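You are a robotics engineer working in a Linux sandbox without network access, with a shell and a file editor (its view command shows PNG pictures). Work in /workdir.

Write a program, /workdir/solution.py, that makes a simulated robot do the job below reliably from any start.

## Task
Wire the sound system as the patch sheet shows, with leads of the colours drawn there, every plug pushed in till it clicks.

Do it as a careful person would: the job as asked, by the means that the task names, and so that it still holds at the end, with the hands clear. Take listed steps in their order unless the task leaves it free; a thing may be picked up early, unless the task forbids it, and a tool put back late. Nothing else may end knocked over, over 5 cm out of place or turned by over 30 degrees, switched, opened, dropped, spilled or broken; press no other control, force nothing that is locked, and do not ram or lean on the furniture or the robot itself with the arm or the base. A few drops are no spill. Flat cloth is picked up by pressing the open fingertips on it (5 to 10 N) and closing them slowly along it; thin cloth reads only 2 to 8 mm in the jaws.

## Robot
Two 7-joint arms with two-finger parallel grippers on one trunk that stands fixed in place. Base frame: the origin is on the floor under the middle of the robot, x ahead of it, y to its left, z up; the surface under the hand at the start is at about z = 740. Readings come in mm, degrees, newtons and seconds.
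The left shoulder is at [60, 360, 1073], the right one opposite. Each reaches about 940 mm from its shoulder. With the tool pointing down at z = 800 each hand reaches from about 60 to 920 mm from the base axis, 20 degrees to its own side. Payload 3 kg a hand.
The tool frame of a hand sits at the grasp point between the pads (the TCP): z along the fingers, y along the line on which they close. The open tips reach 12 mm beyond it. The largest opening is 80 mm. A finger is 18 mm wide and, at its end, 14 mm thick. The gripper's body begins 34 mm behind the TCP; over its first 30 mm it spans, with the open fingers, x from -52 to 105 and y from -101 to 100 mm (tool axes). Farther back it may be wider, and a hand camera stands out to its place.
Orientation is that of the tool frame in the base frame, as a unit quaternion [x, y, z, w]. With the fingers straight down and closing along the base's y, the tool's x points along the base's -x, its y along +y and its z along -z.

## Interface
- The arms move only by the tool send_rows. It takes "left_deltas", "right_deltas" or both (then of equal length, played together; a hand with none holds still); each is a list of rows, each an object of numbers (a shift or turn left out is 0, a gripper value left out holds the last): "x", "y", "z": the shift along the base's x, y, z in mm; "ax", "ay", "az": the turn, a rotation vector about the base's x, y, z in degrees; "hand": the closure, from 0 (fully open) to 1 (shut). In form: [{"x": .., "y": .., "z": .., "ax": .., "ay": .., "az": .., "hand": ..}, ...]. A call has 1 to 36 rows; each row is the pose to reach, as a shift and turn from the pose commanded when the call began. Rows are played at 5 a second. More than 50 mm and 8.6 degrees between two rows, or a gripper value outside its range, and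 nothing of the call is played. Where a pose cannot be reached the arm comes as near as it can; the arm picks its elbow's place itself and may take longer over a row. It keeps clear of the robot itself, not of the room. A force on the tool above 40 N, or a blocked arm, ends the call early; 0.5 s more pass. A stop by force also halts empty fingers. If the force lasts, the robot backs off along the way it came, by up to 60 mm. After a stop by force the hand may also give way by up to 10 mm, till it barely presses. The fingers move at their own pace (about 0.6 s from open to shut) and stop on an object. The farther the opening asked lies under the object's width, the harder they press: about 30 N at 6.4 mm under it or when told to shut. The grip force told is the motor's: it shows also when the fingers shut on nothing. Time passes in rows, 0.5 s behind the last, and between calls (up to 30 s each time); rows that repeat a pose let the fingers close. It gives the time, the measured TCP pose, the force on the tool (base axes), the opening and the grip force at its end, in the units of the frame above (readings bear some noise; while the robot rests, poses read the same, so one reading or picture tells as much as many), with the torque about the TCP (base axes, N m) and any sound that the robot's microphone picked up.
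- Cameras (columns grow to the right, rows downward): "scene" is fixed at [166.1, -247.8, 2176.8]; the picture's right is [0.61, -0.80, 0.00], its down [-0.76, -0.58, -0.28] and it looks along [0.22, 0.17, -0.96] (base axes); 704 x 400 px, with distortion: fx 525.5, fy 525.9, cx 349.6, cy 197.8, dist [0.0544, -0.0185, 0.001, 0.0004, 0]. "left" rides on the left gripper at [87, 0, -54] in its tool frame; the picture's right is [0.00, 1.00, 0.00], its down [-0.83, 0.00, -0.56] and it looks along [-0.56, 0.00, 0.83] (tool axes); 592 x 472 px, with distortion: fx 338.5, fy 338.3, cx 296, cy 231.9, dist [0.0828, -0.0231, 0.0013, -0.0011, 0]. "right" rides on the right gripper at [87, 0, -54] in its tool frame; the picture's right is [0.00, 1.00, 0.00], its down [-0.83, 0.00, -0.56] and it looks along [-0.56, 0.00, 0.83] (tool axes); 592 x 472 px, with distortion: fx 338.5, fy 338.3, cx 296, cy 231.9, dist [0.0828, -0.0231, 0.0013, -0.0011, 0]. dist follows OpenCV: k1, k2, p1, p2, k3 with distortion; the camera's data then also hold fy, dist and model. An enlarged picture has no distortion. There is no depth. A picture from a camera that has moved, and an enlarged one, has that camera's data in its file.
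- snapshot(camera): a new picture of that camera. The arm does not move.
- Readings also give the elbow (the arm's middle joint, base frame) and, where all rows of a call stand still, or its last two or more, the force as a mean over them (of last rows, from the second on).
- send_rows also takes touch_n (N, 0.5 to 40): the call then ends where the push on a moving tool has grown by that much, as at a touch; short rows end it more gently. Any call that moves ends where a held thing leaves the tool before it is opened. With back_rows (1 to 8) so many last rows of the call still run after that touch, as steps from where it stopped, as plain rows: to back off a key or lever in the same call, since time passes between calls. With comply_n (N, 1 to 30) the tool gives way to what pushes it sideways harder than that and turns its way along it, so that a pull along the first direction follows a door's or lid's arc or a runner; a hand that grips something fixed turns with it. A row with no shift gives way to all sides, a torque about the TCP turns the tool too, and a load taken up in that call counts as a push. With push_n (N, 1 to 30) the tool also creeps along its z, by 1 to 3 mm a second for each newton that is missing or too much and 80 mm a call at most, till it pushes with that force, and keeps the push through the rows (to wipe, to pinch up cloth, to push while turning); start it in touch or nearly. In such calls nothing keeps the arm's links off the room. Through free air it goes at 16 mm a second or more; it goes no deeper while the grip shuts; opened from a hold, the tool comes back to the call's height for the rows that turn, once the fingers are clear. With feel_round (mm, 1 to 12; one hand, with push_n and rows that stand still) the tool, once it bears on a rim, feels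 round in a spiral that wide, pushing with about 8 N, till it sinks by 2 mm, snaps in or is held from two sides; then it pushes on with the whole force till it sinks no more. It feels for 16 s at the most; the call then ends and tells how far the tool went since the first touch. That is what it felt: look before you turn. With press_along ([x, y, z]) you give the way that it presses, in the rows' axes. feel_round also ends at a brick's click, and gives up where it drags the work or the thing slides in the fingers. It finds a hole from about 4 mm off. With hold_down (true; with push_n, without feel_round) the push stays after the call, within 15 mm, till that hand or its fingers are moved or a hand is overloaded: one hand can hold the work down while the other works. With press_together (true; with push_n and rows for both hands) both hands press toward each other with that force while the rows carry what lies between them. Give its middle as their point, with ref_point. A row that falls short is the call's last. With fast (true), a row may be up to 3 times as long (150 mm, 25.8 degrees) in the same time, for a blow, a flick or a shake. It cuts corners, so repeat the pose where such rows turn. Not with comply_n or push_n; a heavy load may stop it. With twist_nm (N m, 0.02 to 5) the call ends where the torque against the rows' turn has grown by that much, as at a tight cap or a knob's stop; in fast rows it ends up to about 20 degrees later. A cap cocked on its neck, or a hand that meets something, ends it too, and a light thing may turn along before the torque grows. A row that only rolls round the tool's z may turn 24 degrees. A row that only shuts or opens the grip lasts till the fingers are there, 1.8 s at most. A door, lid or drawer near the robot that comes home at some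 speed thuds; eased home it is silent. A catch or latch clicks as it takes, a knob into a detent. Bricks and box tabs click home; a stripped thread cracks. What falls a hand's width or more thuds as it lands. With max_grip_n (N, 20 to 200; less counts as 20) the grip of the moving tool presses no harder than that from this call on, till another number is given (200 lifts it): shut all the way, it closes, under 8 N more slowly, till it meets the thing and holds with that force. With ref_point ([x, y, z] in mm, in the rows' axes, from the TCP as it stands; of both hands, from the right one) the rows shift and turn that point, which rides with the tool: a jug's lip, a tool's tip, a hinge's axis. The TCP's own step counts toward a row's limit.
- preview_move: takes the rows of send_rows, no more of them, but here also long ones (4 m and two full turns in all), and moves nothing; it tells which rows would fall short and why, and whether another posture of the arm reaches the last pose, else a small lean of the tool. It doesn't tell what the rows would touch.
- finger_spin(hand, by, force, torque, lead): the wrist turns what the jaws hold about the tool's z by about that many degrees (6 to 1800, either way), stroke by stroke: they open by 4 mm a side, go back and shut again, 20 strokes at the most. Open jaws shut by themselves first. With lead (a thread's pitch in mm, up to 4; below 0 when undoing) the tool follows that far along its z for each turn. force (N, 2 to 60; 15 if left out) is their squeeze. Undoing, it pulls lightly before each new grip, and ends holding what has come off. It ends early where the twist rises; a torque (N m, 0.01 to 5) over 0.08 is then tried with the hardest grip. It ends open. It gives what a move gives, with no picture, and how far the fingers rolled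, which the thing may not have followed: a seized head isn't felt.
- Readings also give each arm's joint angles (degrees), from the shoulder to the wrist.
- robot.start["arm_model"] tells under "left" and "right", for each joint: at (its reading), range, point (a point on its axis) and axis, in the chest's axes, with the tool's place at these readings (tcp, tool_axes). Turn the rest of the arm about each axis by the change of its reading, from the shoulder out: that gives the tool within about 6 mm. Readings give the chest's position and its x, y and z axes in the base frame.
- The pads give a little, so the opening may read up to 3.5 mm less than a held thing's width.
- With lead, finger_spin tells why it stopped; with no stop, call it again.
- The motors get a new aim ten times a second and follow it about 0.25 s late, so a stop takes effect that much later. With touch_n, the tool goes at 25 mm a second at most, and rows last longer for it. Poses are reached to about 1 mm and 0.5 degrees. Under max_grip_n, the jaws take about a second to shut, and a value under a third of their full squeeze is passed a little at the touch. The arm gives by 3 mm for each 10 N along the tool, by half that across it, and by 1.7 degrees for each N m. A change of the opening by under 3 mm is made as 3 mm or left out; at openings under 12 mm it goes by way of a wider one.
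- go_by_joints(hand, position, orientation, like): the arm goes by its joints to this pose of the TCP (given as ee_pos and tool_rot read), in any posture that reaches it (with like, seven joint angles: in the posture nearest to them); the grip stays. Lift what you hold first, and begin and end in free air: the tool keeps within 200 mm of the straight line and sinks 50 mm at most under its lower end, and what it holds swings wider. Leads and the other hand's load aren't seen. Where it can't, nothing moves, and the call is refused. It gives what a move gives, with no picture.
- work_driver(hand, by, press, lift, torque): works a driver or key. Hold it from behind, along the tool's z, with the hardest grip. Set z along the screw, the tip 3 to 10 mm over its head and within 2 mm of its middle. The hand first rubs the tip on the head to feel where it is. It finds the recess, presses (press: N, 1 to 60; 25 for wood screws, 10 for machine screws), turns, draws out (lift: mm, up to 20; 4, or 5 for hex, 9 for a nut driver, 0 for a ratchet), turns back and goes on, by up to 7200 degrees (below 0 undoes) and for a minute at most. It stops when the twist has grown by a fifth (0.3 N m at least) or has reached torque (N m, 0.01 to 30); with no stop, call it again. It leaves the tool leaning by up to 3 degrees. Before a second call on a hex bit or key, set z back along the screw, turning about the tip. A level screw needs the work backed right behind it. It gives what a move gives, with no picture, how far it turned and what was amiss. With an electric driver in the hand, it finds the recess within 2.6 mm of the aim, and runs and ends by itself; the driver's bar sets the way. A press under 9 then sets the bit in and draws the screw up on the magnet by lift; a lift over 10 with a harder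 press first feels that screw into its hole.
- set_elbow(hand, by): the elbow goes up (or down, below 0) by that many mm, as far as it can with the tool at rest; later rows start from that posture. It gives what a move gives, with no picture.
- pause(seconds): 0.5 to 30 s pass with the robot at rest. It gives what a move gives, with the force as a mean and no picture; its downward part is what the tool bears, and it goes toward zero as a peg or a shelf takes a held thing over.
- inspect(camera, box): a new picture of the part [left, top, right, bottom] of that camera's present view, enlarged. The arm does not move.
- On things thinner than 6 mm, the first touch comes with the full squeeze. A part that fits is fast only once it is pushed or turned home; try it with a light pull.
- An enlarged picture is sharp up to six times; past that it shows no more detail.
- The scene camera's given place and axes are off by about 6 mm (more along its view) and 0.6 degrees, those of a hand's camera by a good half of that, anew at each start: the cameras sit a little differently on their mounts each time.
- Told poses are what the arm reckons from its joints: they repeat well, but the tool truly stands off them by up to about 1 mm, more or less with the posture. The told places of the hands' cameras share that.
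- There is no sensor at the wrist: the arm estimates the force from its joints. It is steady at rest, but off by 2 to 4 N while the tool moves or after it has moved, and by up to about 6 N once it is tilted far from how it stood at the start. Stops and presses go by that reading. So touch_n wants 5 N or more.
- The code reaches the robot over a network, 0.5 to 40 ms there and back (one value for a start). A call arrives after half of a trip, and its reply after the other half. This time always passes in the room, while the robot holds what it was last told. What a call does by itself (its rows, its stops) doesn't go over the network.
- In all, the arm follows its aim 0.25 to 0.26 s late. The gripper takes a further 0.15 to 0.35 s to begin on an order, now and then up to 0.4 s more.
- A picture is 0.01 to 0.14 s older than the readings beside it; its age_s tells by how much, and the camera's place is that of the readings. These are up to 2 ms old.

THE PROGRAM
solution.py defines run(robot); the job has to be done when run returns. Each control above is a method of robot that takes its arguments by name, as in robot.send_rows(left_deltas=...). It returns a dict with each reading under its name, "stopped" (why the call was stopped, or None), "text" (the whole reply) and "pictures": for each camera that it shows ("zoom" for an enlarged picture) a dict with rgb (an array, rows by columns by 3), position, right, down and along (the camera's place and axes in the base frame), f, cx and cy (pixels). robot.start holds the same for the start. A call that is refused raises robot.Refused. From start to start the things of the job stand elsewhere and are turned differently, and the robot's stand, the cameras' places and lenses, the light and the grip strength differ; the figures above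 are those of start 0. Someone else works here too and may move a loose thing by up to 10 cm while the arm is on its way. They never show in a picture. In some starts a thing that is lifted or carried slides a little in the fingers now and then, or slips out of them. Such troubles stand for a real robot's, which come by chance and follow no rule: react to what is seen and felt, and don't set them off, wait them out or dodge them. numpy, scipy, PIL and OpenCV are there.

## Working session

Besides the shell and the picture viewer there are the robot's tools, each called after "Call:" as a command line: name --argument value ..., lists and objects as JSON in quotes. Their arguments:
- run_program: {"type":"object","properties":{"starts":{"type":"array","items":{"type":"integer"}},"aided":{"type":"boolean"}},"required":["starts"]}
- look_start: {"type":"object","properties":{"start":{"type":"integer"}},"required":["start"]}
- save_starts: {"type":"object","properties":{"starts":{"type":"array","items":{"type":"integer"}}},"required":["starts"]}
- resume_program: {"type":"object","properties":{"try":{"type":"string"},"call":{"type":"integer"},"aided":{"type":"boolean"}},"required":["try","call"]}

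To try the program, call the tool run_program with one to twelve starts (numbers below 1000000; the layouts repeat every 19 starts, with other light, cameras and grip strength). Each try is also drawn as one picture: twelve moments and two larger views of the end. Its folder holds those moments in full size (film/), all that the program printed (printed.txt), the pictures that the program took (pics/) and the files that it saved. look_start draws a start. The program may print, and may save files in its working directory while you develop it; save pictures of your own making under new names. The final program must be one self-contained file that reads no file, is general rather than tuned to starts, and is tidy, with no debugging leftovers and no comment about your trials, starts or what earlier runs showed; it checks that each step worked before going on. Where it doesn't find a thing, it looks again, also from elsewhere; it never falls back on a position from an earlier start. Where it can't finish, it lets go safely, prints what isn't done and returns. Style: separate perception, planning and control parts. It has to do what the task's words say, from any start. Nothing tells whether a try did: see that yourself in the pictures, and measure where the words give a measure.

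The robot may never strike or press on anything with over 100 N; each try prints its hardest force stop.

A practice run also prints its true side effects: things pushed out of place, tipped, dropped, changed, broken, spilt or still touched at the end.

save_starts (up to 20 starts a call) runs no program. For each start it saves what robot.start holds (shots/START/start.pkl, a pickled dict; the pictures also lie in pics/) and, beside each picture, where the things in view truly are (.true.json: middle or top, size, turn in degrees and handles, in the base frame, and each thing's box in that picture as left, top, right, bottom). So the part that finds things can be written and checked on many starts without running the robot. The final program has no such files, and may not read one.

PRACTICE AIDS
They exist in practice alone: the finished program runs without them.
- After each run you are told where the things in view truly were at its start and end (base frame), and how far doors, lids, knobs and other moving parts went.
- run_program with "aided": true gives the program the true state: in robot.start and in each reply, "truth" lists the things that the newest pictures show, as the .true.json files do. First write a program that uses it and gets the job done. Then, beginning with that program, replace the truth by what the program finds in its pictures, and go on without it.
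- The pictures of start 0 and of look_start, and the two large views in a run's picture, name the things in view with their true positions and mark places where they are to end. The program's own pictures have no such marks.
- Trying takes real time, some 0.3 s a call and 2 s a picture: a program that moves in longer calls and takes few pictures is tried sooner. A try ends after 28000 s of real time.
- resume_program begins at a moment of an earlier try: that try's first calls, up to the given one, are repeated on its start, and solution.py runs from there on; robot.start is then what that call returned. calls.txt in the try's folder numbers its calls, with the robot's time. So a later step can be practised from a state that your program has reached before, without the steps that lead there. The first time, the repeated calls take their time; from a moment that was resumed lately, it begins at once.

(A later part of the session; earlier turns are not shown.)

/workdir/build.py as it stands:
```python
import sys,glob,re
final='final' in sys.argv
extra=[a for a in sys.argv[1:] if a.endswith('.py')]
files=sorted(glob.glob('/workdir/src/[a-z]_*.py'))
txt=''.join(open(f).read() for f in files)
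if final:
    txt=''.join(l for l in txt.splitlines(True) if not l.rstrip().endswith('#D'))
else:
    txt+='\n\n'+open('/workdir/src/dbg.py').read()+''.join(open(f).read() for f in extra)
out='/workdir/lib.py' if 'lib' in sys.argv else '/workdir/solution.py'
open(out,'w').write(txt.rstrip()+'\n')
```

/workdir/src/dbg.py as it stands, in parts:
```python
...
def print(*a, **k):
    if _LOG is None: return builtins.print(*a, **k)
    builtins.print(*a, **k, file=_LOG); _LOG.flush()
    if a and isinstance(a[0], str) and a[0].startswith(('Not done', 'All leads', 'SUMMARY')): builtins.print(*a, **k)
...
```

```bash
cd /workdir && cat src/e_plan.py src/y_arm.py
```

```text
# ----------------------------------------------------------------------------------------------
# Planning
# ----------------------------------------------------------------------------------------------

BARREL_GRIP_Z = TABLE_Z + 14.5
CORD_GRIP_Z = TABLE_Z + 12.5
CORD_OPENING = 14.0
FINGER_THICKNESS = 14.0
STEERING_LENGTH = 100.0       # a cord held this near its boot still carries the plug


@dataclass
class Grasp:
    """Where the hand takes hold; along is that place on the plug."""
    position: np.ndarray
    yaw: float
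    tilt: float
    opening: float
    along: float = 0.0

    def pose(self):
        return Pose(self.position, tool_rotation(self.yaw, self.tilt))


class Reach:
    """Which poses the arms reach with ease."""

    def __init__(self, start):
        chest, axes = np.array(start["chest position"]), np.array(start["chest axes"])
        self.shoulders = {hand: chest + np.array(start["arm_model"][hand]["point"][1]) @ axes for hand in HANDS}

    def strain(self, hand, *poses):
        """0 in the middle of the arm's range and 1 at its end, for the worst of the poses."""
        strains = []
        for pose in poses:
            axis = pose.rotation.apply(UP)
            arm = pose.position - 207.0 * axis - self.shoulders[hand]
            stretch = np.linalg.norm(arm - 88.0 * unit(arm - (arm @ axis) * axis))
            twist = wrap(yaw_of(-pose.rotation.apply([1.0, 0, 0])) - yaw_of(arm) - 20.0)
            strains += [abs(stretch - 465.0) / 235.0, abs(twist) / 125.0]
        return max(strains)

    def best_hand(self, *poses):
        return min(HANDS, key=lambda hand: self.strain(hand, *poses))

    def reaches(self, *poses):
        return self.strain(self.best_hand(*poses), *poses) < 1.0


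def hand_underside(opening):
    """Points on the lower faces of the gripper's body, its camera and its fingers, in the tool frame."""
    inner = opening / 2
    faces = [(-30, 30, 0, 50, -34), (-22, 22, 50, 102, -34), (-52, -25, 0, 16, -44), (70, 105, 0, 22, -43),
             (-9, 9, inner, inner + FINGER_THICKNESS, 12), (-11, 11, inner, inner + 26, -15)]
    points = np.concatenate([np.insert(grid(np.linspace(x0, x1, 7), np.r_[np.arange(y0, y1, 5.0), y1]), 2, z, axis=1)
                             for x0, x1, y0, y1, z in faces])
    return np.r_[points, points * [1, -1, 1]]


def meets_units(grasp, units, plugged):
    """Whether the hand, come down from above, would meet a unit or a plug that is in."""
    points = grasp.pose().to_base(hand_underside(grasp.opening))
    for number, box in enumerate(units):
        left, before, height = box.front().left(points), box.front().before(points), points[:, 2] - box.middle[2]
        if np.any((before < 4) & (np.abs(left) < box.half_width() + 4) & (points[:, 2] < TABLE_Z + UNIT_HEIGHT + 3)):
            return True
        for index in (index for owner, index in plugged if owner == number):
            aside = np.abs(left - box.front().left(box.socket(index)))
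            for length, half_width, top in ((35.5, 10, 9), (46, 6, 3), (62, 5, -8)):
                if np.any((before < length) & (aside < half_width) & (height < top)):
                    return True
    return False


def local(points, origin, yaw):
    """Level points as (along, across) from a place and heading."""
    offsets = np.asarray(points)[..., :2] - origin[:2]
    return offsets @ heading(yaw)[:2], offsets @ heading(yaw + 90)[:2]


class Surroundings:
    """What lies round one plug and may be in the way of the fingers."""

    def __init__(self, table, plug, path, others, units, plugged):
        self.table, self.plug, self.path, self.units, self.plugged = table, plug, path, units, plugged
        points = table.points(table.coloured > 0.5)
        along, across = local(points, plug.position, plug.yaw)
        own_colour = table.read(table.tints[plug.colour], points[:, None])[:, 0] > 0.3
        own = (np.abs(along + 4) < 27) & (np.abs(across) < 11.5) & own_colour
        own |= (along > 0) & (along < TIP_AT) & (np.abs(across) < PIN_RADIUS + 2)
        own |= own_colour & (cKDTree(resampled(path, 1.0)).query(points)[0] < 5.5)
        bare = grid(np.r_[BOOT_END_AT:-BARREL_HALF, BARREL_HALF:TIP_AT], np.arange(-3.0, 3.1))
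        self.points = np.concatenate([points[~own]] + [other.point(*bare.T)[:, :2] for other in others])

    def count(self, origin, yaw, back, ahead, half_width):
        """The area of what lies in a box on the table."""
        along, across = local(self.points, origin, yaw)
        return np.count_nonzero((along > back) & (along < ahead) & (np.abs(across) < half_width)) * self.table.step ** 2

    def under_fingers(self, grasp):
        return self.count(grasp.position, grasp.yaw, -12, 13, grasp.opening / 2 + FINGER_THICKNESS + 3)

    def barrel_grasps(self):
        """The grasps of the barrel that clear the units, as (area in the way, grasp), the best first."""
        plug, options = self.plug, []
        over_pin = self.count(plug.position, plug.yaw, BARREL_HALF, TIP_AT + 2, 9)
        for along, tilt, skew, opening in itertools.product((-2, -5, -8, 2), (12, 16), (0, -6, 6, -12, 12), (28, 23)):
            grasp = Grasp(np.r_[plug.point(along)[:2], BARREL_GRIP_Z], plug.yaw + skew, tilt, opening, along)
            if opening > 20 + 0.45 * abs(skew):
                area = over_pin + self.under_fingers(grasp)
                options.append((area + abs(along + 2) / 3 + (tilt - 12) / 2 + abs(skew) / 3 + (28 - opening) / 3,
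                                area, grasp))
        for _, area, grasp in sorted(options, key=lambda option: option[0]):
            if not meets_units(grasp, self.units, self.plugged):
                yield area, grasp

    def cord_grasps(self):
        """The grasps of the cord with nothing else under the fingers, as (length from the boot, grasp)."""
        path = resampled(self.path, 4.0)
        for k in range(3, len(path) - 4):
            yaw = yaw_of(path[k - 3] - path[k + 3])
            spot = self.table.centred(self.plug.colour, path[k], yaw)
            for facing in (0, 180) if spot is not None else ():
                grasp = Grasp(np.r_[spot, CORD_GRIP_Z], wrap(yaw + facing), 4.0, CORD_OPENING)
                if self.under_fingers(grasp) < 6 and not meets_units(grasp, self.units, self.plugged):
                    yield 4.0 * k, grasp

    def fetch_plan(self, row, reach, rng):
        """A grasp of the cord and the place to take it to, so that the plug comes to lie free. None if there is none."""
        grasps = [(length, grasp) for length, grasp in self.cord_grasps() if reach.reaches(grasp.pose())]
        grasps.sort(key=lambda item: item[0] + 0.2 * abs(wrap(item[1].yaw - row.yaw)) + rng.uniform(0, 12))
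        obstacles = cKDTree(np.r_[self.points, [[-1e4, 0]]])
        for length, grasp in grasps[:12]:
            options = []
            for back, left, turn in itertools.product((-30, 0, 30, 60, 90), range(-100, 101, 20), range(-75, 76, 15)):
                position = grasp.position + left * heading(row.yaw + 90) - back * heading(row.yaw)
                goal = Grasp(position, grasp.yaw + turn, grasp.tilt, grasp.opening)
                if np.hypot(back, left) + abs(turn) > 25:
                    options.append((self._fetch_cost(grasp, goal, length, row, obstacles) + rng.uniform(0, 1), goal))
            for _, goal in sorted(options, key=lambda option: option[0])[:60]:
                if reach.reaches(grasp.pose(), goal.pose()) and not meets_units(goal, self.units, self.plugged):
                    return grasp, goal
        return None

    def _fetch_cost(self, grasp, goal, length, row, obstacles):
        """How badly the plug and its cord would lie after the move, and how much the fingers would sweep along."""
        leg = resampled(self.path, 10.0)[:int(length / 10)]
        points = np.r_[self.plug.point(np.linspace(TIP_AT, -BARREL_HALF, 5))[:, :2], leg]
        along, across = local(points, grasp.position, grasp.yaw)
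        moved = goal.position[:2] + np.outer(along, heading(goal.yaw)[:2]) + np.outer(across, heading(goal.yaw + 90)[:2])
        if length > STEERING_LENGTH:
            drawn = (goal.position - grasp.position) @ unit(np.r_[points[-1] - points[0], 0])
            trailing = points - drawn * heading(self.plug.yaw)[:2]
            share = np.linspace(0.15, 0.8, len(points))[:, None]
            moved = share * moved + (1 - share) * trailing
        room = obstacles.query(moved)[0]
        swept = obstacles.query(np.linspace(grasp.position[:2], goal.position[:2], 6)[1:])[0]
        skew = abs(wrap(yaw_of(moved[0] - moved[4]) - row.yaw))
        return (np.maximum(0, [24, 28, 42, 46, 42] - room[:5]).sum() + 0.3 * np.maximum(0, 30 - room[5:]).mean()
                + 0.8 * np.maximum(0, 24 - swept).sum() + 0.5 * max(0, skew - 25) + 0.02 * abs(goal.yaw - grasp.yaw)
                + 2.0 * max(0, 40 - row.before(moved[0])) + 1.0 * max(0, row.before(moved[3]) - 210)
                + 3.0 * max(0, row.before(goal.position) - 320) + 0.04 * np.linalg.norm(goal.position - grasp.position))


def resampled(path, spacing):
    lengths = np.r_[0, np.cumsum(np.linalg.norm(np.diff(path, axis=0), axis=1))]
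    return np.stack([np.interp(np.arange(0, lengths[-1] + 1e-6, spacing), lengths, column) for column in path.T], -1)


def next_plug(leads, links, places, plugged, row):
    """Which lead to begin with, by which plug and in which socket, so that few plugs end up under a cord.

    Gives the lead, with that plug first, and the socket.
    """
    def shade(plug, label):
        return max(0.0, 1 - abs(row.left(plug.position) - row.left(places[label])) / 45)

    loose = [plug for lead in leads for plug in lead.plugs]
    options = []
    for lead, link, first in itertools.product(leads, links, (0, 1)):
        lead = lead if turning(lead.path) > 0 else lead.reversed()
        lead, (near, far) = (lead.reversed(), link.ends[::-1]) if first else (lead, link.ends)
        plug, partner = lead.plugs
        cost = 2 * shade(partner, near) + sum(shade(partner, label) for label in plugged)
        cost += sum(shade(other, label) for other in loose if other not in lead.plugs for label in link.ends)
        cost += 0.5 * max((shade(plug, label) for label in plugged), default=0.0)
        cost += (np.linalg.norm(plug.position - places[near]) + np.linalg.norm(partner.position - places[far])) / 400
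        options.append((cost, lead, near))
    return min(options, key=lambda option: option[0])[1:]


# ----------------------------------------------------------------------------------------------
# Control: the arms
# ----------------------------------------------------------------------------------------------

class Arms:
    """Moves the hands along straight lines and keeps the newest readings."""
    MAX_ROWS = 36

    def __init__(self, robot):
        self.robot = robot
        self.reading = robot.start
        self.aim = {hand: self.pose(hand) for hand in HANDS}
        self.mount = {hand: np.zeros(6) for hand in HANDS}

    def pose(self, hand):
        return Pose(np.array(self.reading[hand + "_ee_pos"], float),
                    Rotation.from_quat(self.reading[hand + "_tool_rot"]))

    def opening(self, hand):
        return self.reading[hand + "_gripper_width"]

    def look(self, hand, box=None):
        if box is None:
            reply = self.robot.snapshot(camera=hand)
            self.truth = reply.get("truth")  #D
            return View(reply["pictures"][hand], self.mount[hand])
        return View(self.robot.inspect(camera=hand, box=box)["pictures"]["zoom"], self.mount[hand])

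    def _steps(self, hand, poses, stride):
        steps, last = [], self.aim[hand]
        for pose in poses:
            shift = pose.position - last.position
            turn = (pose.rotation * last.rotation.inv()).as_rotvec()
            count = int(np.ceil(max(np.linalg.norm(shift) / stride, np.degrees(np.linalg.norm(turn)) / 8.0, 1)))
            steps += [Pose(last.position + shift * k / count, Rotation.from_rotvec(turn * k / count) * last.rotation)
                      for k in range(1, count + 1)]
            last = pose
        return steps

    def _rows(self, hand, steps, opening):
        rows = []
        for step in steps:
            shift = step.position - self.aim[hand].position
            turn = (step.rotation * self.aim[hand].rotation.inv()).as_rotvec(degrees=True)
            rows.append({k: float(v) for k, v in zip(("x", "y", "z", "ax", "ay", "az"), (*shift, *turn))})
            if opening is not None:
                rows[-1]["hand"] = float(np.clip(1 - opening / FULL_OPENING, 0, 1))
        return rows

    def follow(self, paths, opening=None, stride=46.0, rest=0, **options):
        """Takes each named hand through its poses. Returns whether nothing stopped them."""
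        steps = {hand: self._steps(hand, poses, stride) for hand, poses in paths.items()}
        count = max(map(len, steps.values())) + rest
        steps = {hand: path + path[-1:] * (count - len(path)) for hand, path in steps.items()}
        for first in range(0, count, self.MAX_ROWS):
            parts = {hand: path[first:first + self.MAX_ROWS] for hand, path in steps.items()}
            rows = {hand + "_deltas": self._rows(hand, part, opening) for hand, part in parts.items()}
            self.reading = self.robot.send_rows(**rows, **options)
            DBG.move(self, parts, options)  #D
            for hand, part in parts.items():
                reached = self.pose(hand)
                astray = np.linalg.norm(reached.position - part[-1].position) > 8.0
                self.aim[hand] = reached if self.reading["stopped"] or astray or "push_n" in options else part[-1]
            if self.reading["stopped"]:
                return False
        return True

    def move(self, hand, *poses, **options):
        return self.follow({hand: poses or [self.aim[hand]]}, **options)

    def press(self, hand, way, force, **options):
        """Presses along a direction till the hand gets no farther. Returns whether something clicked."""
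        self.move(hand, rest=3, push_n=force, press_along=[float(v) for v in way], **options)
        return self.clicked()

    def clicked(self):
        return any(word in str(self.reading.get("heard")) for word in ("snap", "click"))

    def come_down(self, hand, pose, opening=None):
        """Lowers the hand to a pose, gently at the end. Returns how far above it the hand stopped."""
        if self.move(hand, pose.shifted(42 * UP), opening=opening):
            self.move(hand, pose, opening=opening, stride=5.0, touch_n=9.0)
        return self.pose(hand).position[2] - pose.position[2]

    def grip(self, hand):
        self.move(hand, opening=0.0)
        return self.opening(hand)

    def rise(self, hand, z, opening=None):
        """Opens the fingers as far as asked and goes straight up."""
        if opening is not None:
            self.move(hand, opening=opening)
        here = self.aim[hand]
        self.move(hand, here.shifted(max(z - here.position[2], 0.0) * UP))
```

```bash
cd /workdir && cat src/z_job.py src/dbg.py; cat rp.py
```

```text
# ----------------------------------------------------------------------------------------------
# Control: the job
# ----------------------------------------------------------------------------------------------

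CLEAR_Z = TABLE_Z + UNIT_HEIGHT + 45.0
CARRY_Z = TABLE_Z + SOCKET_HEIGHT + 36.0
PIN_LENGTH = TIP_AT - SHOULDER_AT


class Job:
    """Wires the units, one plug at a time, and decides each step from a new look."""
    STEPS_PER_COLOUR = 30
    SOCKET_VIEWS = (((170, 0, 10, 260), (-330, 0, 10, 260)),        # left of the middle, yaw, tilt, distance
                    ((170, -35, 20, 200), (-300, 35, 20, 200)),
                    ((170, 30, -5, 220), (-300, -30, -5, 220)),
                    ((-60, -15, 10, 240), (-440, 15, 5, 200)),
                    ((300, -15, 5, 200), (-80, 15, 10, 240)))

    def __init__(self, robot):
        self.arms = Arms(robot)
        self.reach = Reach(robot.start)
        self.rng = np.random.default_rng(0)
        self.row = self.sheet = self.units = None
        self.plugged = {}         # (unit, socket): colour
        self.last_seen = {}       # colour: loose plugs
        self.located = None       # the socket that was measured since the last push
        self.working = None       # the hand that is out over the table

    # Looking

    def rest_pose(self, hand):
        side = 1.0 if hand == "left" else -1.0
        return Pose(self.reach.shoulders[hand] + [400.0, 150.0 * side, 0.0], tool_rotation(0.0, 0.0))

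    def take_turn(self, hand):
        """Sends the other hand out of the way."""
        for other in HANDS:
            if other != hand and self.working in (other, None):
                self.arms.rise(other, CLEAR_Z + 60)
                self.arms.move(other, self.rest_pose(other), opening=FULL_OPENING)
        self.working = hand

    def look_from(self, pose, hand=None):
        if hand is None:
            easy = self.working and self.reach.strain(self.working, pose) < 0.9
            hand = self.working if easy else self.reach.best_hand(pose)
        self.take_turn(hand)
        self.arms.move(hand, pose, opening=FULL_OPENING, rest=1)
        if self.arms.opening(hand) < FULL_OPENING - 3:
            self.arms.move(hand, opening=FULL_OPENING)
        return self.arms.look(hand)

    def look_with_both(self, poses):
        self.working = None
        self.arms.follow({hand: [pose] for hand, pose in zip(HANDS, poses)}, opening=FULL_OPENING, rest=1)
        return [self.arms.look(hand) for hand in HANDS]

    def socket_place(self, label):
        return self.units[label[0]].socket(label[1])

    def find_row(self):
        for ahead, left in ((560, 80), (620, 180), (520, -20)):
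            self.row = find_row(self.look_with_both(
                [viewing_pose(np.array([ahead, left + side, TABLE_Z]), 0, -22, 430) for side in (210, -210)]))
            if self.row:
                return True
        return False

    def read_sheet(self):
        for left, tilt, distance in ((-110, 25, 470), (-20, 20, 500), (-190, 28, 450), (-110, 15, 520)):
            view = self.look_from(viewing_pose(self.row.point(left, -200, 150), self.row.yaw, tilt, distance))
            box = sheet_box(view)
            readings = [read_sheet(view), box and read_sheet(self.arms.look(self.working, box))]
            print('sheet', box, readings)  #D
            self.sheet = readings[1] or readings[0]
            if self.sheet:
                return True
        return False

    def find_sockets(self):
        """Finds every socket and, from the same pictures, how the cameras sit on the hands."""
        sightings = []
        for shift in (0, 50, -50):
            for places in self.SOCKET_VIEWS:
                views = self.look_with_both([
                    viewing_pose(self.row.point(left + shift, 0, SOCKET_HEIGHT), self.row.yaw + yaw, tilt, distance)
                    for left, yaw, tilt, distance in places])
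                sightings += [(hand, view, *ring) for hand, view in zip(HANDS, views)
                              for ring in find_rings(view, self.row, TABLE_Z + SOCKET_HEIGHT)]
            labels = sightings and group_sockets(np.array([s[3] for s in sightings]), self.row, self.sheet.counts)
            if labels:
                mounts, units, misfit = adjust([sightings[k] + (label,) for k, label in labels.items()],
                                               self.sheet.counts, self.row)
                print('adjust', len(sightings), len(labels), misfit, mounts, *units, sep='\n  ')  #D
                if misfit < 1.0:
                    self.arms.mount, self.units = mounts, units
                    widest = max(units, key=lambda box: box.count)
                    self.row = widest.front()
                    return True
        return False

    def locate(self, label, hand):
        """Measures a free socket anew, since the units are loose. Returns whether it was seen."""
        number, index = label
        for yaw, tilt, distance, before in ((0, 8, 215, 0), (25, 8, 215, 0), (-25, 8, 215, 0), (0, 0, 330, 50)):
            box = self.units[number]
            view = self.look_from(viewing_pose(box.socket(index) - before * heading(box.yaw), box.yaw + yaw, tilt,
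                                               distance), hand)
            depths = range(-20, 121, 10) if before else range(-20, 21, 10)
            places = [place for _, place in find_rings(view, box.front(), box.middle[2], depths)]
            free = [k for k in range(box.count) if (number, k) not in self.plugged]
            moved, seen = refit_unit(box, places, free)
            print('locate', label, sorted(seen), (moved.socket(index) - box.socket(index)).round(1), round(moved.yaw, 1))  #D
            if seen:
                self.units[number] = moved
            if index in seen:
                self.located = label, hand
                return True
        return False

    def scan(self, colour, links, begun):
        """Finds the loose leads of a colour; begun is the socket that holds one end of a lead, if any.

        Gives the leads, that one first and with its loose plug first.
        """
        wanted = 2 * len(links) - bool(begun)
        before = self.last_seen.get(colour, [])
        marks = [self.row.left(plug.position) for plug in before] + [
            self.row.left(self.socket_place(end)) for link in links for end in link.ends if not before or end == begun]
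        middle, best = (min(marks) + max(marks)) / 2, None
        for shift, back in ((0, 150), (None, 190), (-200, 170), (200, 170)):
            if shift is None:
                shift = np.mean([self.row.left(plug.position) - middle for plug in best[2]] or [0.0])
            target = self.row.point(middle + shift, back)
            view = self.look_from(viewing_pose(target, self.row.yaw, -25, 420))
            table = TableMap(view, self.sheet.hues, self.units, self.row.point(middle + shift, 220), (480, 800), 1.0)
            seated = {label: table.as_seen(seated_plug(self.units[label[0]], label[1], colour))
                      for label, tint in self.plugged.items() if tint == colour}
            loose = [plug for plug in table.find_plugs(colour)
                     if all(np.linalg.norm(plug.position - other.position) > 16 for other in seated.values())][:wanted]
            anchor = seated.get(begun)
            ends = ([anchor] if anchor else []) + loose

            def price(lead):
                """A lead that hasn't been touched tends to lie where it lay."""
                if anchor is None or anchor in lead.plugs or not before:
                    return 0.0
                return sum(min(min(np.linalg.norm(plug.position - old.position) for old in before) / 20, 1.5)
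                           for plug in lead.plugs)

            traced = trace_leads(table, ends)
            cost, leads = pair_up(ends, traced, price)
            cost += 25.0 * (wanted - len(loose))
            DBG.scan(self, view, colour, begun, ends, traced, leads, cost)  #D
            if best is None or cost < best[0]:
                best = cost, leads, loose, anchor
            if len(leads) == len(links):
                break
        _, leads, loose, anchor = best
        self.last_seen[colour] = loose
        if anchor:
            return [lead.reversed() if lead.plugs[0] is anchor else lead for lead in leads if anchor in lead.plugs]
        return leads

    def survey_plug(self, lead, hand):
        """A nearer look at the lead's first plug and what lies round it. None if it isn't there any more."""
        plug = lead.plugs[0]
        target = plug.position - 45 * heading(self.row.yaw)
        view = self.look_from(viewing_pose(target, self.row.yaw, -22, 300), hand)
        table = TableMap(view, self.sheet.hues, self.units, target - 40 * heading(self.row.yaw), (400, 440), 0.7)
        plugs = [found for colour in range(len(self.sheet.hues)) for found in table.find_plugs(colour)]
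        same = [found for found in plugs if found.colour == plug.colour
                and np.linalg.norm(found.position - plug.position) < 14 and abs(wrap(found.yaw - plug.yaw)) < 25]
        DBG.close(self, view, lead, same)  #D
        if not same:
            return None
        return Surroundings(table, same[0], lead.path, [p for p in plugs if p is not same[0]], self.units, self.plugged)

    # Handling

    def take(self, hand, grasp, widths):
        """Goes down, closes the fingers and tells whether they hold something of such a width."""
        self.take_turn(hand)
        pose = grasp.pose()
        self.arms.move(hand, pose.shifted((CLEAR_Z - pose.position[2]) * UP), opening=grasp.opening, rest=1)
        if self.arms.come_down(hand, pose, grasp.opening) < 3.5 and widths[0] < self.arms.grip(hand) < widths[1]:
            return True
        self.arms.rise(hand, CLEAR_Z, grasp.opening)
        return False

    def put_down(self, hand, grasp):
        self.arms.come_down(hand, grasp.pose().shifted(UP))
        self.arms.rise(hand, CLEAR_Z, grasp.opening)

    def fetch(self, near):
        """Draws a plug that can't be taken where it lies into the open, by its cord."""
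        plan = near.fetch_plan(self.row, self.reach, self.rng)
        print('FETCH', plan)  #D
        if plan is None:
            return False
        grasp, goal = plan
        hand = self.reach.best_hand(grasp.pose(), goal.pose())
        if self.take(hand, grasp, (1.5, 7.5)):
            lift = 9 * UP
            self.arms.move(hand, grasp.pose().shifted(lift), goal.pose().shifted(lift), stride=5.0, touch_n=10.0)
            self.arms.move(hand, self.arms.aim[hand].shifted(-0.7 * lift), stride=5.0, touch_n=6.0)
            self.arms.rise(hand, CLEAR_Z, grasp.opening + 4)
        return True

    def holds_barrel(self, hand):
        return 11.0 < self.arms.opening(hand) < 18.5

    def home_pose(self, label, grasp):
        """Where the hand is once the plug that it holds is home."""
        box = self.units[label[0]]
        height = grasp.position[2] - TABLE_Z - BARREL_RADIUS
        position = box.socket(label[1]) - (SHOULDER_AT - grasp.along) * heading(box.yaw) + height * UP
        return Pose(position, tool_rotation(box.yaw, grasp.tilt))

    def carry(self, hand, grasp, home):
        """Lifts the plug over the others and brings it before its socket. Returns whether it is still held."""
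        way = heading(self.row.yaw)
        back = max(TIP_AT + 26 - self.row.before(grasp.position), 0.0)
        lifted = grasp.pose().shifted((CARRY_Z - grasp.position[2]) * UP - back * way)
        above = home.shifted((CARRY_Z - home.position[2]) * UP - (PIN_LENGTH + 22) * way)
        ready = home.shifted(-(PIN_LENGTH + 5) * unit(-home.rotation.apply([1.0, 0, 0]) * [1, 1, 0]))
        return (self.arms.move(hand, grasp.pose().shifted(6 * UP - min(back, 6) * way), lifted, above, stride=30.0)
                and self.holds_barrel(hand) and self.arms.move(hand, ready, stride=15.0, rest=1)
                and self.holds_barrel(hand))

    def push_home(self, hand, home, way):
        """Feels for the hole and pushes till the plug clicks. Tells whether it did, and whether the pin is in."""
        for radius in (4.0, 9.0):
            if self.arms.press(hand, way, 25.0, feel_round=radius):
                return True, True
            if not self.holds_barrel(hand):
                break
            if (home.position - self.arms.pose(hand).position) @ way < PIN_LENGTH - 9:
                return self.arms.press(hand, way, 30.0), True
            self.arms.move(hand, home.shifted(-(PIN_LENGTH + 5) * way), stride=10.0)
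        return False, False

    def plug_in(self, hand, grasp, label, colour):
        if not self.take(hand, grasp, (11.0, 18.5)):
            return
        grasp.position = np.r_[grasp.position[:2], self.arms.pose(hand).position[2]]
        home, way = self.home_pose(label, grasp), heading(self.units[label[0]].yaw)
        clicked = inside = False
        if self.carry(hand, grasp, home):
            DBG.held(self, hand, grasp, label)  #D
            self.located = None
            clicked, inside = self.push_home(hand, home, way)
            print('PUSH', label, clicked, inside, (self.arms.pose(hand).position - home.position).round(1))  #D
        if inside:
            self.plugged[label] = colour
            self.arms.move(hand, opening=25.0)
            self.arms.move(hand, self.arms.aim[hand].shifted(25 * UP - 3 * way))
        elif self.holds_barrel(hand):
            self.arms.move(hand, self.arms.aim[hand].shifted(-15 * way))
            self.arms.rise(hand, CARRY_Z)
            grasp.position = grasp.position - max(110 - self.row.before(grasp.position), 0.0) * way
            self.arms.move(hand, grasp.pose().shifted((CARRY_Z - grasp.position[2]) * UP), stride=30.0)
            self.put_down(hand, grasp)
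        self.arms.rise(hand, CLEAR_Z)

    # The order of the work

    def open_links(self, colour):
        return [link for link in self.sheet.links
                if link.colour == colour and not all(end in self.plugged for end in link.ends)]

    def step(self, colour, patience):
        """Looks at the leads of a colour and takes the next plug a step nearer to its socket."""
        links = self.open_links(colour)
        begun = [(end, other) for link in links for end, other in (link.ends, link.ends[::-1]) if end in self.plugged]
        leads = self.scan(colour, links, begun[0][0] if begun else None)
        if not leads:
            return
        if begun:
            lead, label = leads[0], begun[0][1]
        else:
            places = {end: self.socket_place(end) for link in self.sheet.links for end in link.ends}
            lead, label = next_plug(leads, links, places, self.plugged, self.row)
        plug = lead.plugs[0]
        guess = Grasp(np.r_[plug.position[:2], BARREL_GRIP_Z], plug.yaw, 12.0, 0.0)
        hand = self.reach.best_hand(guess.pose(), self.home_pose(label, guess))
        print('STEP', colour, label, hand, plug.position.round(), round(plug.yaw), round(self.reach.strain(hand, guess.pose(), self.home_pose(label, guess)), 2))  #D
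        if self.located != (label, hand) and not self.locate(label, hand):
            return
        near = self.survey_plug(lead, hand)
        if near is None:
            return
        area, grasp = next(((area, grasp) for area, grasp in near.barrel_grasps()
                            if self.reach.strain(hand, grasp.pose()) < 1.05), (np.inf, None))
        print('GRASP', area, grasp)  #D
        if area > patience and self.fetch(near):
            return
        if grasp:
            self.plug_in(hand, grasp, label, colour)

    def span(self, colour):
        return max(np.linalg.norm(np.subtract(*map(self.socket_place, link.ends)))
                   for link in self.sheet.links if link.colour == colour)

    def run(self):
        """Gives a list of what isn't done."""
        if not self.find_row():
            return ["the units were not found; nothing is wired"]
        if not self.read_sheet():
            return ["the patch sheet could not be read; nothing is wired"]
        if not self.find_sockets():
            return ["the sockets were not found; nothing is wired"]
        for colour in sorted(range(len(self.sheet.hues)), key=self.span):
            tries = 0
            for _ in range(self.STEPS_PER_COLOUR):
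                if not self.open_links(colour):
                    break
                count = len(self.plugged)
                self.step(colour, 8.0 + 40.0 * max(tries - 3, 0))
                tries = tries + 1 if len(self.plugged) == count else 0
                if tries > 7: DBG.end(self); return ['gave up']  #D
        DBG.end(self)  #D
        return [f"socket {index + 1} of unit {number + 1} has no plug" for link in self.sheet.links
                for number, index in link.ends if (number, index) not in self.plugged]

    def stand_clear(self):
        for hand in HANDS:
            self.arms.rise(hand, CLEAR_Z + 60, max(self.arms.opening(hand), 25.0))
        self.arms.follow({hand: [self.rest_pose(hand)] for hand in HANDS}, opening=FULL_OPENING)


def run(robot):
    job = Job(robot)
    try:
        undone = job.run()
    except robot.Refused as refusal:
        undone = [f"the robot refused a call: {refusal}"]
    job.stand_clear()
    print("Not done: " + "; ".join(undone) if undone else "All leads are wired.")
    DBG.finish()  #D
import builtins, pickle, time
_LOG = open('log.txt', 'w') if __name__ != 'lib' else None
def print(*a, **k):
    if _LOG is None: return builtins.print(*a, **k)
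    builtins.print(*a, **k, file=_LOG); _LOG.flush()
    if a and isinstance(a[0], str) and a[0].startswith(('Not done', 'All leads', 'SUMMARY')): builtins.print(*a, **k)
np.set_printoptions(precision=2, suppress=True, linewidth=200)


class DBG:
    n = 0
    t0 = time.time()
    @staticmethod
    def move(arms, parts, options):
        st = arms.reading
        for h, part in parts.items():
            e = np.array(st[h + '_ee_pos']) - part[-1].position
            r = (Rotation.from_quat(st[h + '_tool_rot']) * part[-1].rotation.inv()).as_rotvec(degrees=True)
            ex = [l for l in st['text'].split('\n') if not l.startswith(('left', 'right', 'chest', 't:'))]
            print(f"   t{st['t']} {h[0]} n{len(part)} {part[-1].position.round(1)} e{e.round(1)} r{r.round(1)} F{st[h+'_force']} w{st[h+'_gripper_width']} j{np.round(st[h+'_joint angles']).astype(int).tolist()}", {k: v for k, v in options.items() if k != 'press_along'} or '', [x[:100] for x in ex] or '')
    @staticmethod
    def save(name, obj):
        DBG.n += 1
        pickle.dump(obj, open(f'd{DBG.n:03d}_{name}.pkl', 'wb'))
        return DBG.n
    @staticmethod
    def state(job, view):
        return dict(picture=view.picture, mount=job.arms.mount[job.working], mounts=job.arms.mount, hand=job.working, plugged=dict(job.plugged), hues=job.sheet.hues,
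                    units=[(u.middle, u.yaw, u.count, u.pitch) for u in job.units], row=(job.row.origin, job.row.yaw), t=job.arms.reading['t'],
                    truth=getattr(job.arms, 'truth', None), last_seen={c: [(p.position, p.yaw) for p in l] for c, l in job.last_seen.items()})
    @staticmethod
    def scan(job, view, colour, begun, ends, traced, leads, cost):
        n = DBG.save('scan', dict(DBG.state(job, view), colour=colour, begun=begun, ends=[(p.position, p.yaw, p.score) for p in ends],
                              leads=[([ends.index(p) for p in l.plugs], l.path, l.cost) for l in leads]))
        print('SCAN', n, colour, begun, [(*p.position[:2].round().astype(int).tolist(), round(p.yaw), round(p.score, 2)) for p in ends],
              {tuple(ends.index(p) for p in l.plugs): (round(float(l.cost), 1), round(path_length(l.path))) for l in traced.values()},
              '->', [[ends.index(p) for p in l.plugs] for l in leads], round(cost, 1))
    @staticmethod
    def close(job, view, lead, same):
        p = lead.plugs[0]
        n = DBG.save('close', dict(DBG.state(job, view), colour=p.colour, plug=(p.position, p.yaw), path=lead.path))
        print('CLOSE', n, [((q.position - p.position)[:2].round(1), round(q.yaw - p.yaw, 1), round(q.score, 2)) for q in same])
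    @staticmethod
    def held(job, hand, grasp, label):
        view = job.arms.look(hand)
        pose = job.arms.pose(hand)
        n = DBG.save('held', dict(DBG.state(job, view), label=label, grasp=(grasp.position, grasp.yaw, grasp.tilt, grasp.opening, grasp.along), pose=(pose.position, pose.rotation.as_quat())))
        T = [t for t in (job.arms.truth or []) if t['name'] == 'jack plug']
        if T:
            u = job.units[label[0]]
            want = pose.position + (12 - grasp.along) * heading(u.yaw) - (grasp.position[2] - TABLE_Z - 8) * UP
            t = min(T, key=lambda t: np.linalg.norm(t['centre'] - want))
            print('HELD', n, (t['centre'] - want).round(1), {k: v for k, v in t.items() if k not in ('centre', 'name', 'box')})
    @staticmethod
    def end(job):
        for left in (120, -200):
            view = job.look_from(viewing_pose(job.row.point(left, 100), job.row.yaw, -20, 380))
            DBG.save('end', DBG.state(job, view))
    @staticmethod
    def finish():
        L = open('log.txt').read()
        print('SUMMARY', {k: L.count(k) for k in ('STEP', 'SCAN', 'FETCH', 'PUSH', 'snap', 'stopped in')}, 'real', round(time.time() - DBG.t0))
import pickle,glob,sys
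from viz import *
np.set_printoptions(precision=2,suppress=True,linewidth=200)
class S: pass
def get(run,n):
    f=glob.glob(f'/workdir/runs/{run}/d{n:03d}_*.pkl')[0] if isinstance(n,int) else n
    d=pickle.load(open(f,'rb')); s=S(); s.__dict__.update(d); s.kind=f.split('_')[-1][:-4]; s.f=f
    s.units=[Unit(*u) for u in d['units']]; s.row=Row(*d['row']); s.view=View(d['picture'],d['mount'])
    return s
def table_of(s):
    if s.kind=='close':
        return TableMap(s.view,s.hues,s.units,s.plug[0]-85*heading(s.row.yaw),(400,440),0.7)
    return TableMap(s.view,s.hues,s.units,s.row.point(s.row.left(s.view.position),220),(480,800),1.0)
def show(run,n,scale=1.0):
    s=get(run,n)
    if s.kind in('held','seat','lift'): 
        im=np.ascontiguousarray(s.view.rgb[::-1,::-1]); cv2.putText(im,f'{run} {n}',(3,14),0,.45,(255,255,0),1); return im
    tm=table_of(s); P=[p for c in range(3) for p in tm.find_plugs(c)]
    if s.kind=='scan': return draw(tm,P,[l[1] for l in s.leads],scale*0.8,text=f'{run} {n}')
    if s.kind=='close':
        p=min([p for p in P if p.colour==s.colour],key=lambda p:np.linalg.norm(p.position-s.plug[0]))
        near=Surroundings(tm,p,s.path,[q for q in P if q is not p],s.units,s.plugged)
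        a=near.points; al,ac=local(a,p.position,p.yaw); a=a[(abs(al-15)<45)&(abs(ac)<35)]
        G=list(near.cord_grasps())
        boxes=[Plug(g.position,g.yaw,0).point([-3,3,3,-3],[-3,-3,3,3]) for _,g in G]
        return draw(tm,[p],[s.path],scale*1.3,pts=[a],boxes=boxes,text=f'{run} {n}')
    return draw(tm,P,[],scale*0.8,text=f'{run} {n}')
if __name__=='__main__':
    ims=[];run=None
    for a in sys.argv[1:]:
        if '_' in a: run=a
        else: ims.append(show(run,int(a)))
    sheet_of(ims,3 if len(ims)>4 else 2)
```

```bash
cd /workdir && ls runs runs/008_start0 | head -120; cat viz.py; grep -v '^   t' runs/008_start0/log.txt | cut -c1-260 | tail -90
```

```text
runs:
002_start1
003_start0
004_start0
005_start0
006_start1
006_start14
006_start18
006_start5
007_start0
008_start0
008_start5
009_start0

runs/008_start0:
calls.txt
d001_scan.pkl
d002_close.pkl
d003_held.pkl
d004_scan.pkl
d005_close.pkl
d006_held.pkl
d007_scan.pkl
d008_close.pkl
d009_scan.pkl
d010_close.pkl
d011_held.pkl
d012_scan.pkl
d013_close.pkl
d014_held.pkl
d015_scan.pkl
d016_close.pkl
d017_held.pkl
d018_scan.pkl
d019_close.pkl
d020_held.pkl
d021_scan.pkl
d022_close.pkl
d023_scan.pkl
d024_close.pkl
d025_scan.pkl
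d026_close.pkl
d027_held.pkl
d028_scan.pkl
d029_scan.pkl
d030_scan.pkl
d031_close.pkl
d032_scan.pkl
d033_close.pkl
d034_scan.pkl
d035_close.pkl
d036_scan.pkl
d037_close.pkl
d038_scan.pkl
d039_close.pkl
d040_scan.pkl
d041_scan.pkl
d042_scan.pkl
d043_close.pkl
d044_held.pkl
d045_scan.pkl
d046_close.pkl
d047_held.pkl
d048_scan.pkl
d049_close.pkl
d050_held.pkl
d051_scan.pkl
d052_close.pkl
d053_scan.pkl
d054_close.pkl
d055_scan.pkl
d056_close.pkl
d057_held.pkl
d058_scan.pkl
d059_close.pkl
d060_held.pkl
d061_end.pkl
d062_end.pkl
film
film.png
log.txt
pics
printed.txt
solution.py
from lib import *
from PIL import Image
def draw(tm,plugs=(),paths=(),scale=1.0,pts=(),boxes=(),text=None):
    im=np.clip(tm.image*200,0,255).astype(np.uint8); im[~tm.seen]//=2
    k=scale*tm.step
    im=cv2.resize(im,None,fx=k,fy=k,interpolation=cv2.INTER_CUBIC)
    im=np.ascontiguousarray(im[::-1,::-1]); H,W=im.shape[:2]
    def px(p):
        c=(tm.cells(p)+.5)*k-.5; return np.round(np.stack([W-1-c[...,1],H-1-c[...,0]],-1)).astype(np.int32)
    for p in plugs:
        cv2.polylines(im,[px(p.point([-15,15,15,49,15,15,-15],[-8,-8,0,0,0,8,8]))],True,(255,0,0),1)
        cv2.putText(im,f'{p.score:.2f}',tuple(int(v) for v in px(p.point(55))),0,.35,(0,0,0),1)
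    cols=[(255,0,0),(0,0,0),(0,255,255),(255,0,255),(0,0,255),(255,255,255)]
    for i,p in enumerate(paths): cv2.polylines(im,[px(p)],False,cols[i%6],1)
    for p in pts: 
        q=px(p); q=q[(q[:,0]>=0)&(q[:,0]<W)&(q[:,1]>=0)&(q[:,1]<H)]; im[q[:,1],q[:,0]]=(255,0,0)
    for b in boxes: cv2.polylines(im,[px(b)],True,(0,0,255),1)
    if text: cv2.putText(im,text,(3,14),0,.45,(255,255,0),1)
    return im
def sheet_of(ims,cols,out='/workdir/v/m.png'):
    h=max(i.shape[0] for i in ims); w=max(i.shape[1] for i in ims)
    W=np.zeros((h*((len(ims)+cols-1)//cols),w*cols,3),np.uint8)
    for j,i in enumerate(ims): W[h*(j//cols):h*(j//cols)+i.shape[0],w*(j%cols):w*(j%cols)+i.shape[1]]=i
    Image.fromarray(W).save(out)
FETCH (Grasp(position=array([ 335.23, -159.25,  752.5 ]), yaw=-89.80412872759496, tilt=4.0, opening=14.0, along=0.0), Grasp(position=array([335.11, -79.25, 752.5 ]), yaw=-89.80412872759496, tilt=4.0, opening=14.0, along=0.0))
SCAN 23 1 None [(542, -113, 0, 1.5), (550, -181, 0, 1.5)] {(1, 0): (5.6, 416)} -> [[1, 0]] 5.6
STEP 1 (2, 0) right [ 550. -181.  746.] 0 0.33
CLOSE 24 [(array([-0.2,  1.1]), np.float64(3.6), 1.5)]
GRASP 24.99 Grasp(position=array([ 552.24, -179.96,  754.5 ]), yaw=np.float64(10.0), tilt=12, opening=23, along=2)
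FETCH (Grasp(position=array([ 335.77, -156.92,  752.5 ]), yaw=88.83325655980815, tilt=4.0, opening=14.0, along=0.0), Grasp(position=array([335.65, -76.92, 752.5 ]), yaw=88.83325655980815, tilt=4.0, opening=14.0, along=0.0))
SCAN 25 1 None [(540, -99, -19, 1.5), (539, -173, -17, 1.5)] {(0, 1): (4.1, 416)} -> [[0, 1]] 4.1
STEP 1 (1, 2) left [540. -99. 746.] -19 0.38
locate (1, 2) [2, 4, 5] [ 0.8 -0.5  0. ] 0.1
CLOSE 26 [(array([ 1.7, -0.9]), np.float64(-0.8), 1.5)]
GRASP 0.0 Grasp(position=array([539.54, -99.18, 754.5 ]), yaw=np.float64(-20.0), tilt=12, opening=28, along=-2)
HELD 27 [-0.2  0.1  0.7] {'size': [16.0, 16.0, 74.0], 'yaw': -90.0, 'tilt': 91, 'foot_top_z': [775.0, 792.0]}
PUSH (1, 2) False True [-17.5  -1.2  -0.9]
SCAN 28 1 (1, 2) [(642, 49, 0, 1.0), (619, 46, 1, 1.5)] {} -> [] 50.0
SCAN 29 1 (1, 2) [(646, 38, 0, 1.0), (619, -10, -4, 1.5)] {} -> [] 50.0
SCAN 30 1 (1, 2) [(644, 71, 0, 1.0), (575, -188, -24, 1.5)] {(0, 1): (7.3, 424)} -> [[0, 1]] 7.3
STEP 1 (2, 0) right [ 575. -188.  746.] -24 0.52
locate (2, 0) [0, 2] [-0.4 -0.2  0. ] -0.0
CLOSE 31 [(array([ 0.7, -1. ]), np.float64(1.6), 1.5)]
GRASP 145.04 Grasp(position=array([ 574.09, -187.88,  754.5 ]), yaw=np.float64(-16.0), tilt=12, opening=23, along=-2)
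FETCH (Grasp(position=array([490.9 ,  -0.38, 752.5 ]), yaw=31.831179377645924, tilt=4.0, opening=14.0, along=0.0), Grasp(position=array([430.79,  79.53, 752.5 ]), yaw=76.83117937764592, tilt=4.0, opening=14.0, along=0.0))
SCAN 32 1 (1, 2) [(642, 51, 0, 1.0), (576, -189, -23, 1.5)] {(0, 1): (8.1, 412)} -> [[0, 1]] 8.1
STEP 1 (2, 0) right [ 576. -189.  746.] -23 0.52
CLOSE 33 [(array([-0.4, -1.1]), np.float64(-0.8), 1.5)]
GRASP 149.45 Grasp(position=array([ 573.84, -188.87,  754.5 ]), yaw=np.float64(-24.0), tilt=12, opening=28, along=-2)
FETCH None
SCAN 34 1 (1, 2) [(642, 51, 0, 1.0), (575, -188, -22, 1.5)] {(0, 1): (7.6, 412)} -> [[0, 1]] 7.6
STEP 1 (2, 0) right [ 575. -188.  746.] -22 0.51
CLOSE 35 [(array([ 1.3, -0.3]), np.float64(0.4), 1.5)]
GRASP 150.42999999999998 Grasp(position=array([ 574.89, -187.99,  754.5 ]), yaw=np.float64(-22.0), tilt=12, opening=28, along=-2)
FETCH None
SCAN 36 1 (1, 2) [(642, 51, 0, 1.0), (576, -188, -24, 1.5)] {(0, 1): (7.8, 412)} -> [[0, 1]] 7.8
STEP 1 (2, 0) right [ 576. -188.  746.] -24 0.53
CLOSE 37 [(array([-0.1, -1. ]), np.float64(0.0), 1.5)]
GRASP 146.99999999999997 Grasp(position=array([ 574.24, -188.27,  754.5 ]), yaw=np.float64(-24.0), tilt=12, opening=28, along=-2)
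FETCH (Grasp(position=array([ 477.25, -150.  ,  752.5 ]), yaw=-22.33501706986621, tilt=4.0, opening=14.0, along=0.0), Grasp(position=array([447.14, -70.05, 752.5 ]), yaw=-22.33501706986621, tilt=4.0, opening=14.0, along=0.0))
SCAN 38 1 (1, 2) [(643, 50, 0, 1.0), (575, -183, -25, 1.49)] {(0, 1): (8.3, 408)} -> [[0, 1]] 8.3
STEP 1 (2, 0) right [ 575. -183.  746.] -25 0.54
CLOSE 39 [(array([-0.8, -0.3]), np.float64(-1.2), 1.5)]
GRASP 147.98 Grasp(position=array([ 572.75, -182.82,  754.5 ]), yaw=np.float64(-26.0), tilt=12, opening=28, along=-2)
FETCH (Grasp(position=array([428.31, -73.3 , 752.5 ]), yaw=-94.41842385920616, tilt=4.0, opening=14.0, along=0.0), Grasp(position=array([338.17,  26.57, 752.5 ]), yaw=-49.41842385920616, tilt=4.0, opening=14.0, along=0.0))
SCAN 40 1 (1, 2) [(643, 50, 0, 1.0), (515, 54, 54, 1.49)] {} -> [] 50.0
SCAN 41 1 (1, 2) [(647, 37, 0, 1.0), (621, 33, 4, 1.5)] {} -> [] 50.0
SCAN 42 1 (1, 2) [(644, 71, 0, 1.0), (574, -181, -27, 1.5)] {(0, 1): (12.0, 436)} -> [[0, 1]] 12.0
STEP 1 (2, 0) right [ 574. -181.  746.] -27 0.56
CLOSE 43 [(array([ 1.3, -1. ]), np.float64(-1.2), 1.5)]
GRASP 6.859999999999999 Grasp(position=array([ 568.36, -178.3 ,  754.5 ]), yaw=np.float64(-22.0), tilt=12, opening=23, along=-8)
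HELD 44 [0.6 0.3 0. ] {'size': [16.0, 16.0, 74.0], 'yaw': -90.0, 'tilt': 89, 'foot_top_z': [773.0, 791.0]}
PUSH (2, 0) True True [-0.3 -1.2  1.7]
SCAN 45 2 None [(555, -488, 0, 1.49), (491, -229, -68, 1.49), (553, -420, 0, 1.49), (433, -264, -54, 1.48)] {(0, 2): (2.8, 416), (3, 1): (8.2, 420)} -> [[0, 2], [3, 1]] 11.0
STEP 2 (1, 5) right [ 553. -420.  746.] 0 0.37
locate (1, 5) [4, 5] [ 0.7 -0.5  0. ] 0.1
CLOSE 46 [(array([ 1.5, -2. ]), np.float64(0.0), 1.5)]
GRASP 0.0 Grasp(position=array([ 552.58, -421.56,  754.5 ]), yaw=np.float64(0.0), tilt=12, opening=28, along=-2)
HELD 47 [ 33.8 -77.4   2.6] {'size': [16.0, 16.0, 74.0], 'yaw': -90.0, 'tilt': 90, 'foot_top_z': [778.0, 795.0]}
PUSH (1, 5) True True [ 0.4 -1.4  2.1]
SCAN 48 2 (1, 5) [(643, -76, 0, 1.0), (523, -382, -59, 1.49), (490, -229, -68, 1.48), (448, -253, -57, 1.39)] {(1, 0): (7.2, 448), (0, 2): (19.4, 248), (3, 0): (12.8, 296), (2, 1): (15.2, 340), (3, 2): (8.1, 416)} -> [[1, 0], [3, 2]] 16.2
STEP 2 (3, 2) right [ 523. -382.  746.] -59 0.65
locate (3, 2) [0, 1, 2] [ 0.3 -0.3  0. ] 0.1
CLOSE 49 [(array([ 0.6, -0.3]), np.float64(0.0), 1.5)]
GRASP 0.0 Grasp(position=array([ 522.22, -380.84,  754.5 ]), yaw=np.float64(-58.80000000000001), tilt=12, opening=28, along=-2)
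HELD 50 [ 33.2 214.8   2.6] {'size': [16.0, 16.0, 74.0], 'yaw': -91.0, 'tilt': 90, 'foot_top_z': [778.0, 795.0]}
PUSH (3, 2) True True [-0.7 -1.7  2.2]
SCAN 51 2 None [(450, -251, -53, 1.46), (491, -228, -64, 1.29)] {(0, 1): (7.7, 420)} -> [[0, 1]] 7.7
STEP 2 (1, 4) left [ 491. -228.  746.] -64 0.64
locate (1, 4) [4] [-0.9  0.9  0. ] 0.1
CLOSE 52 [(array([-0.7, -2. ]), np.float64(-7.2), 1.28)]
GRASP 125.92999999999998 Grasp(position=array([ 491.09, -232.07,  754.5 ]), yaw=np.float64(-83.19999999999999), tilt=12, opening=28, along=2)
FETCH (Grasp(position=array([ 459.5 , -155.69,  752.5 ]), yaw=-66.11659321065973, tilt=4.0, opening=14.0, along=0.0), Grasp(position=array([ 369.64, -255.82,  752.5 ]), yaw=-36.11659321065973, tilt=4.0, opening=14.0, along=0.0))
SCAN 53 2 None [(368, -313, -96, 1.49), (401, -317, -84, 1.48)] {(0, 1): (9.8, 420)} -> [[0, 1]] 9.8
STEP 2 (1, 4) left [ 401. -317.  746.] -84 0.77
CLOSE 54 [(array([ 0.3, -1.3]), np.float64(0.4), 1.5)]
GRASP 54.38999999999999 Grasp(position=array([ 401.1 , -320.13,  754.5 ]), yaw=np.float64(-77.60000000000002), tilt=12, opening=23, along=2)
FETCH (Grasp(position=array([ 395.65, -278.37,  752.5 ]), yaw=-83.09999999999962, tilt=4.0, opening=14.0, along=0.0), Grasp(position=array([ 425.71, -318.32,  752.5 ]), yaw=-23.099999999999625, tilt=4.0, opening=14.0, along=0.0))
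SCAN 55 2 None [(361, -313, -94, 1.49), (432, -333, -72, 1.48)] {(1, 0): (9.5, 420)} -> [[1, 0]] 9.5
STEP 2 (1, 4) right [ 432. -333.  746.] -72 0.82
locate (1, 4) [4] [ 0.7 -0.9  0. ] 0.1
CLOSE 56 [(array([ 0.5, -0.1]), np.float64(1.6), 1.5)]
GRASP 0.0 Grasp(position=array([ 432.3, -331.1,  754.5]), yaw=np.float64(-70.0), tilt=12, opening=28, along=-2)
HELD 57 [2.7 0.6 1.2] {'size': [16.0, 16.0, 74.0], 'yaw': -90.0, 'tilt': 91, 'foot_top_z': [776.0, 794.0]}
PUSH (1, 4) True True [-2.7 -1.2  1.5]
SCAN 58 2 (1, 4) [(643, -37, 0, 1.0), (370, -257, -94, 1.5)] {(0, 1): (12.3, 436)} -> [[0, 1]] 12.3
STEP 2 (3, 1) right [ 370. -257.  746.] -94 1.11
locate (3, 1) [0, 1] [-0.5 -0.8  0. ] 0.1
CLOSE 59 [(array([0.8, 1.5]), np.float64(0.0), 1.5)]
GRASP 0.0 Grasp(position=array([ 370.46, -253.55,  754.5 ]), yaw=np.float64(-82.0), tilt=12, opening=28, along=-2)
HELD 60 [3.6 0.4 0.1] {'size': [16.0, 16.0, 74.0], 'yaw': -90.0, 'tilt': 92, 'foot_top_z': [774.0, 795.0]}
PUSH (3, 1) True True [-2.6 -0.8  2.3]
All leads are wired.
SUMMARY {'STEP': 22, 'SCAN': 26, 'FETCH': 10, 'PUSH': 12, 'snap': 10, 'stopped in': 23} real 1206
```

View /workdir/start0/pics/000_scene.png

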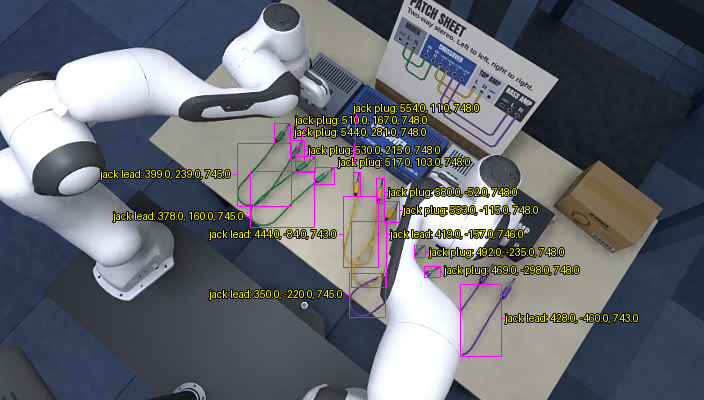

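```bash
cd /workdir && python3 build.py lib && python3 rp.py 008_start0 1 7 15 21 36 51 && python3 -c "
from PIL import Image; print(Image.open('v/m.png').size)"
```

```text
(1920, 768)
```

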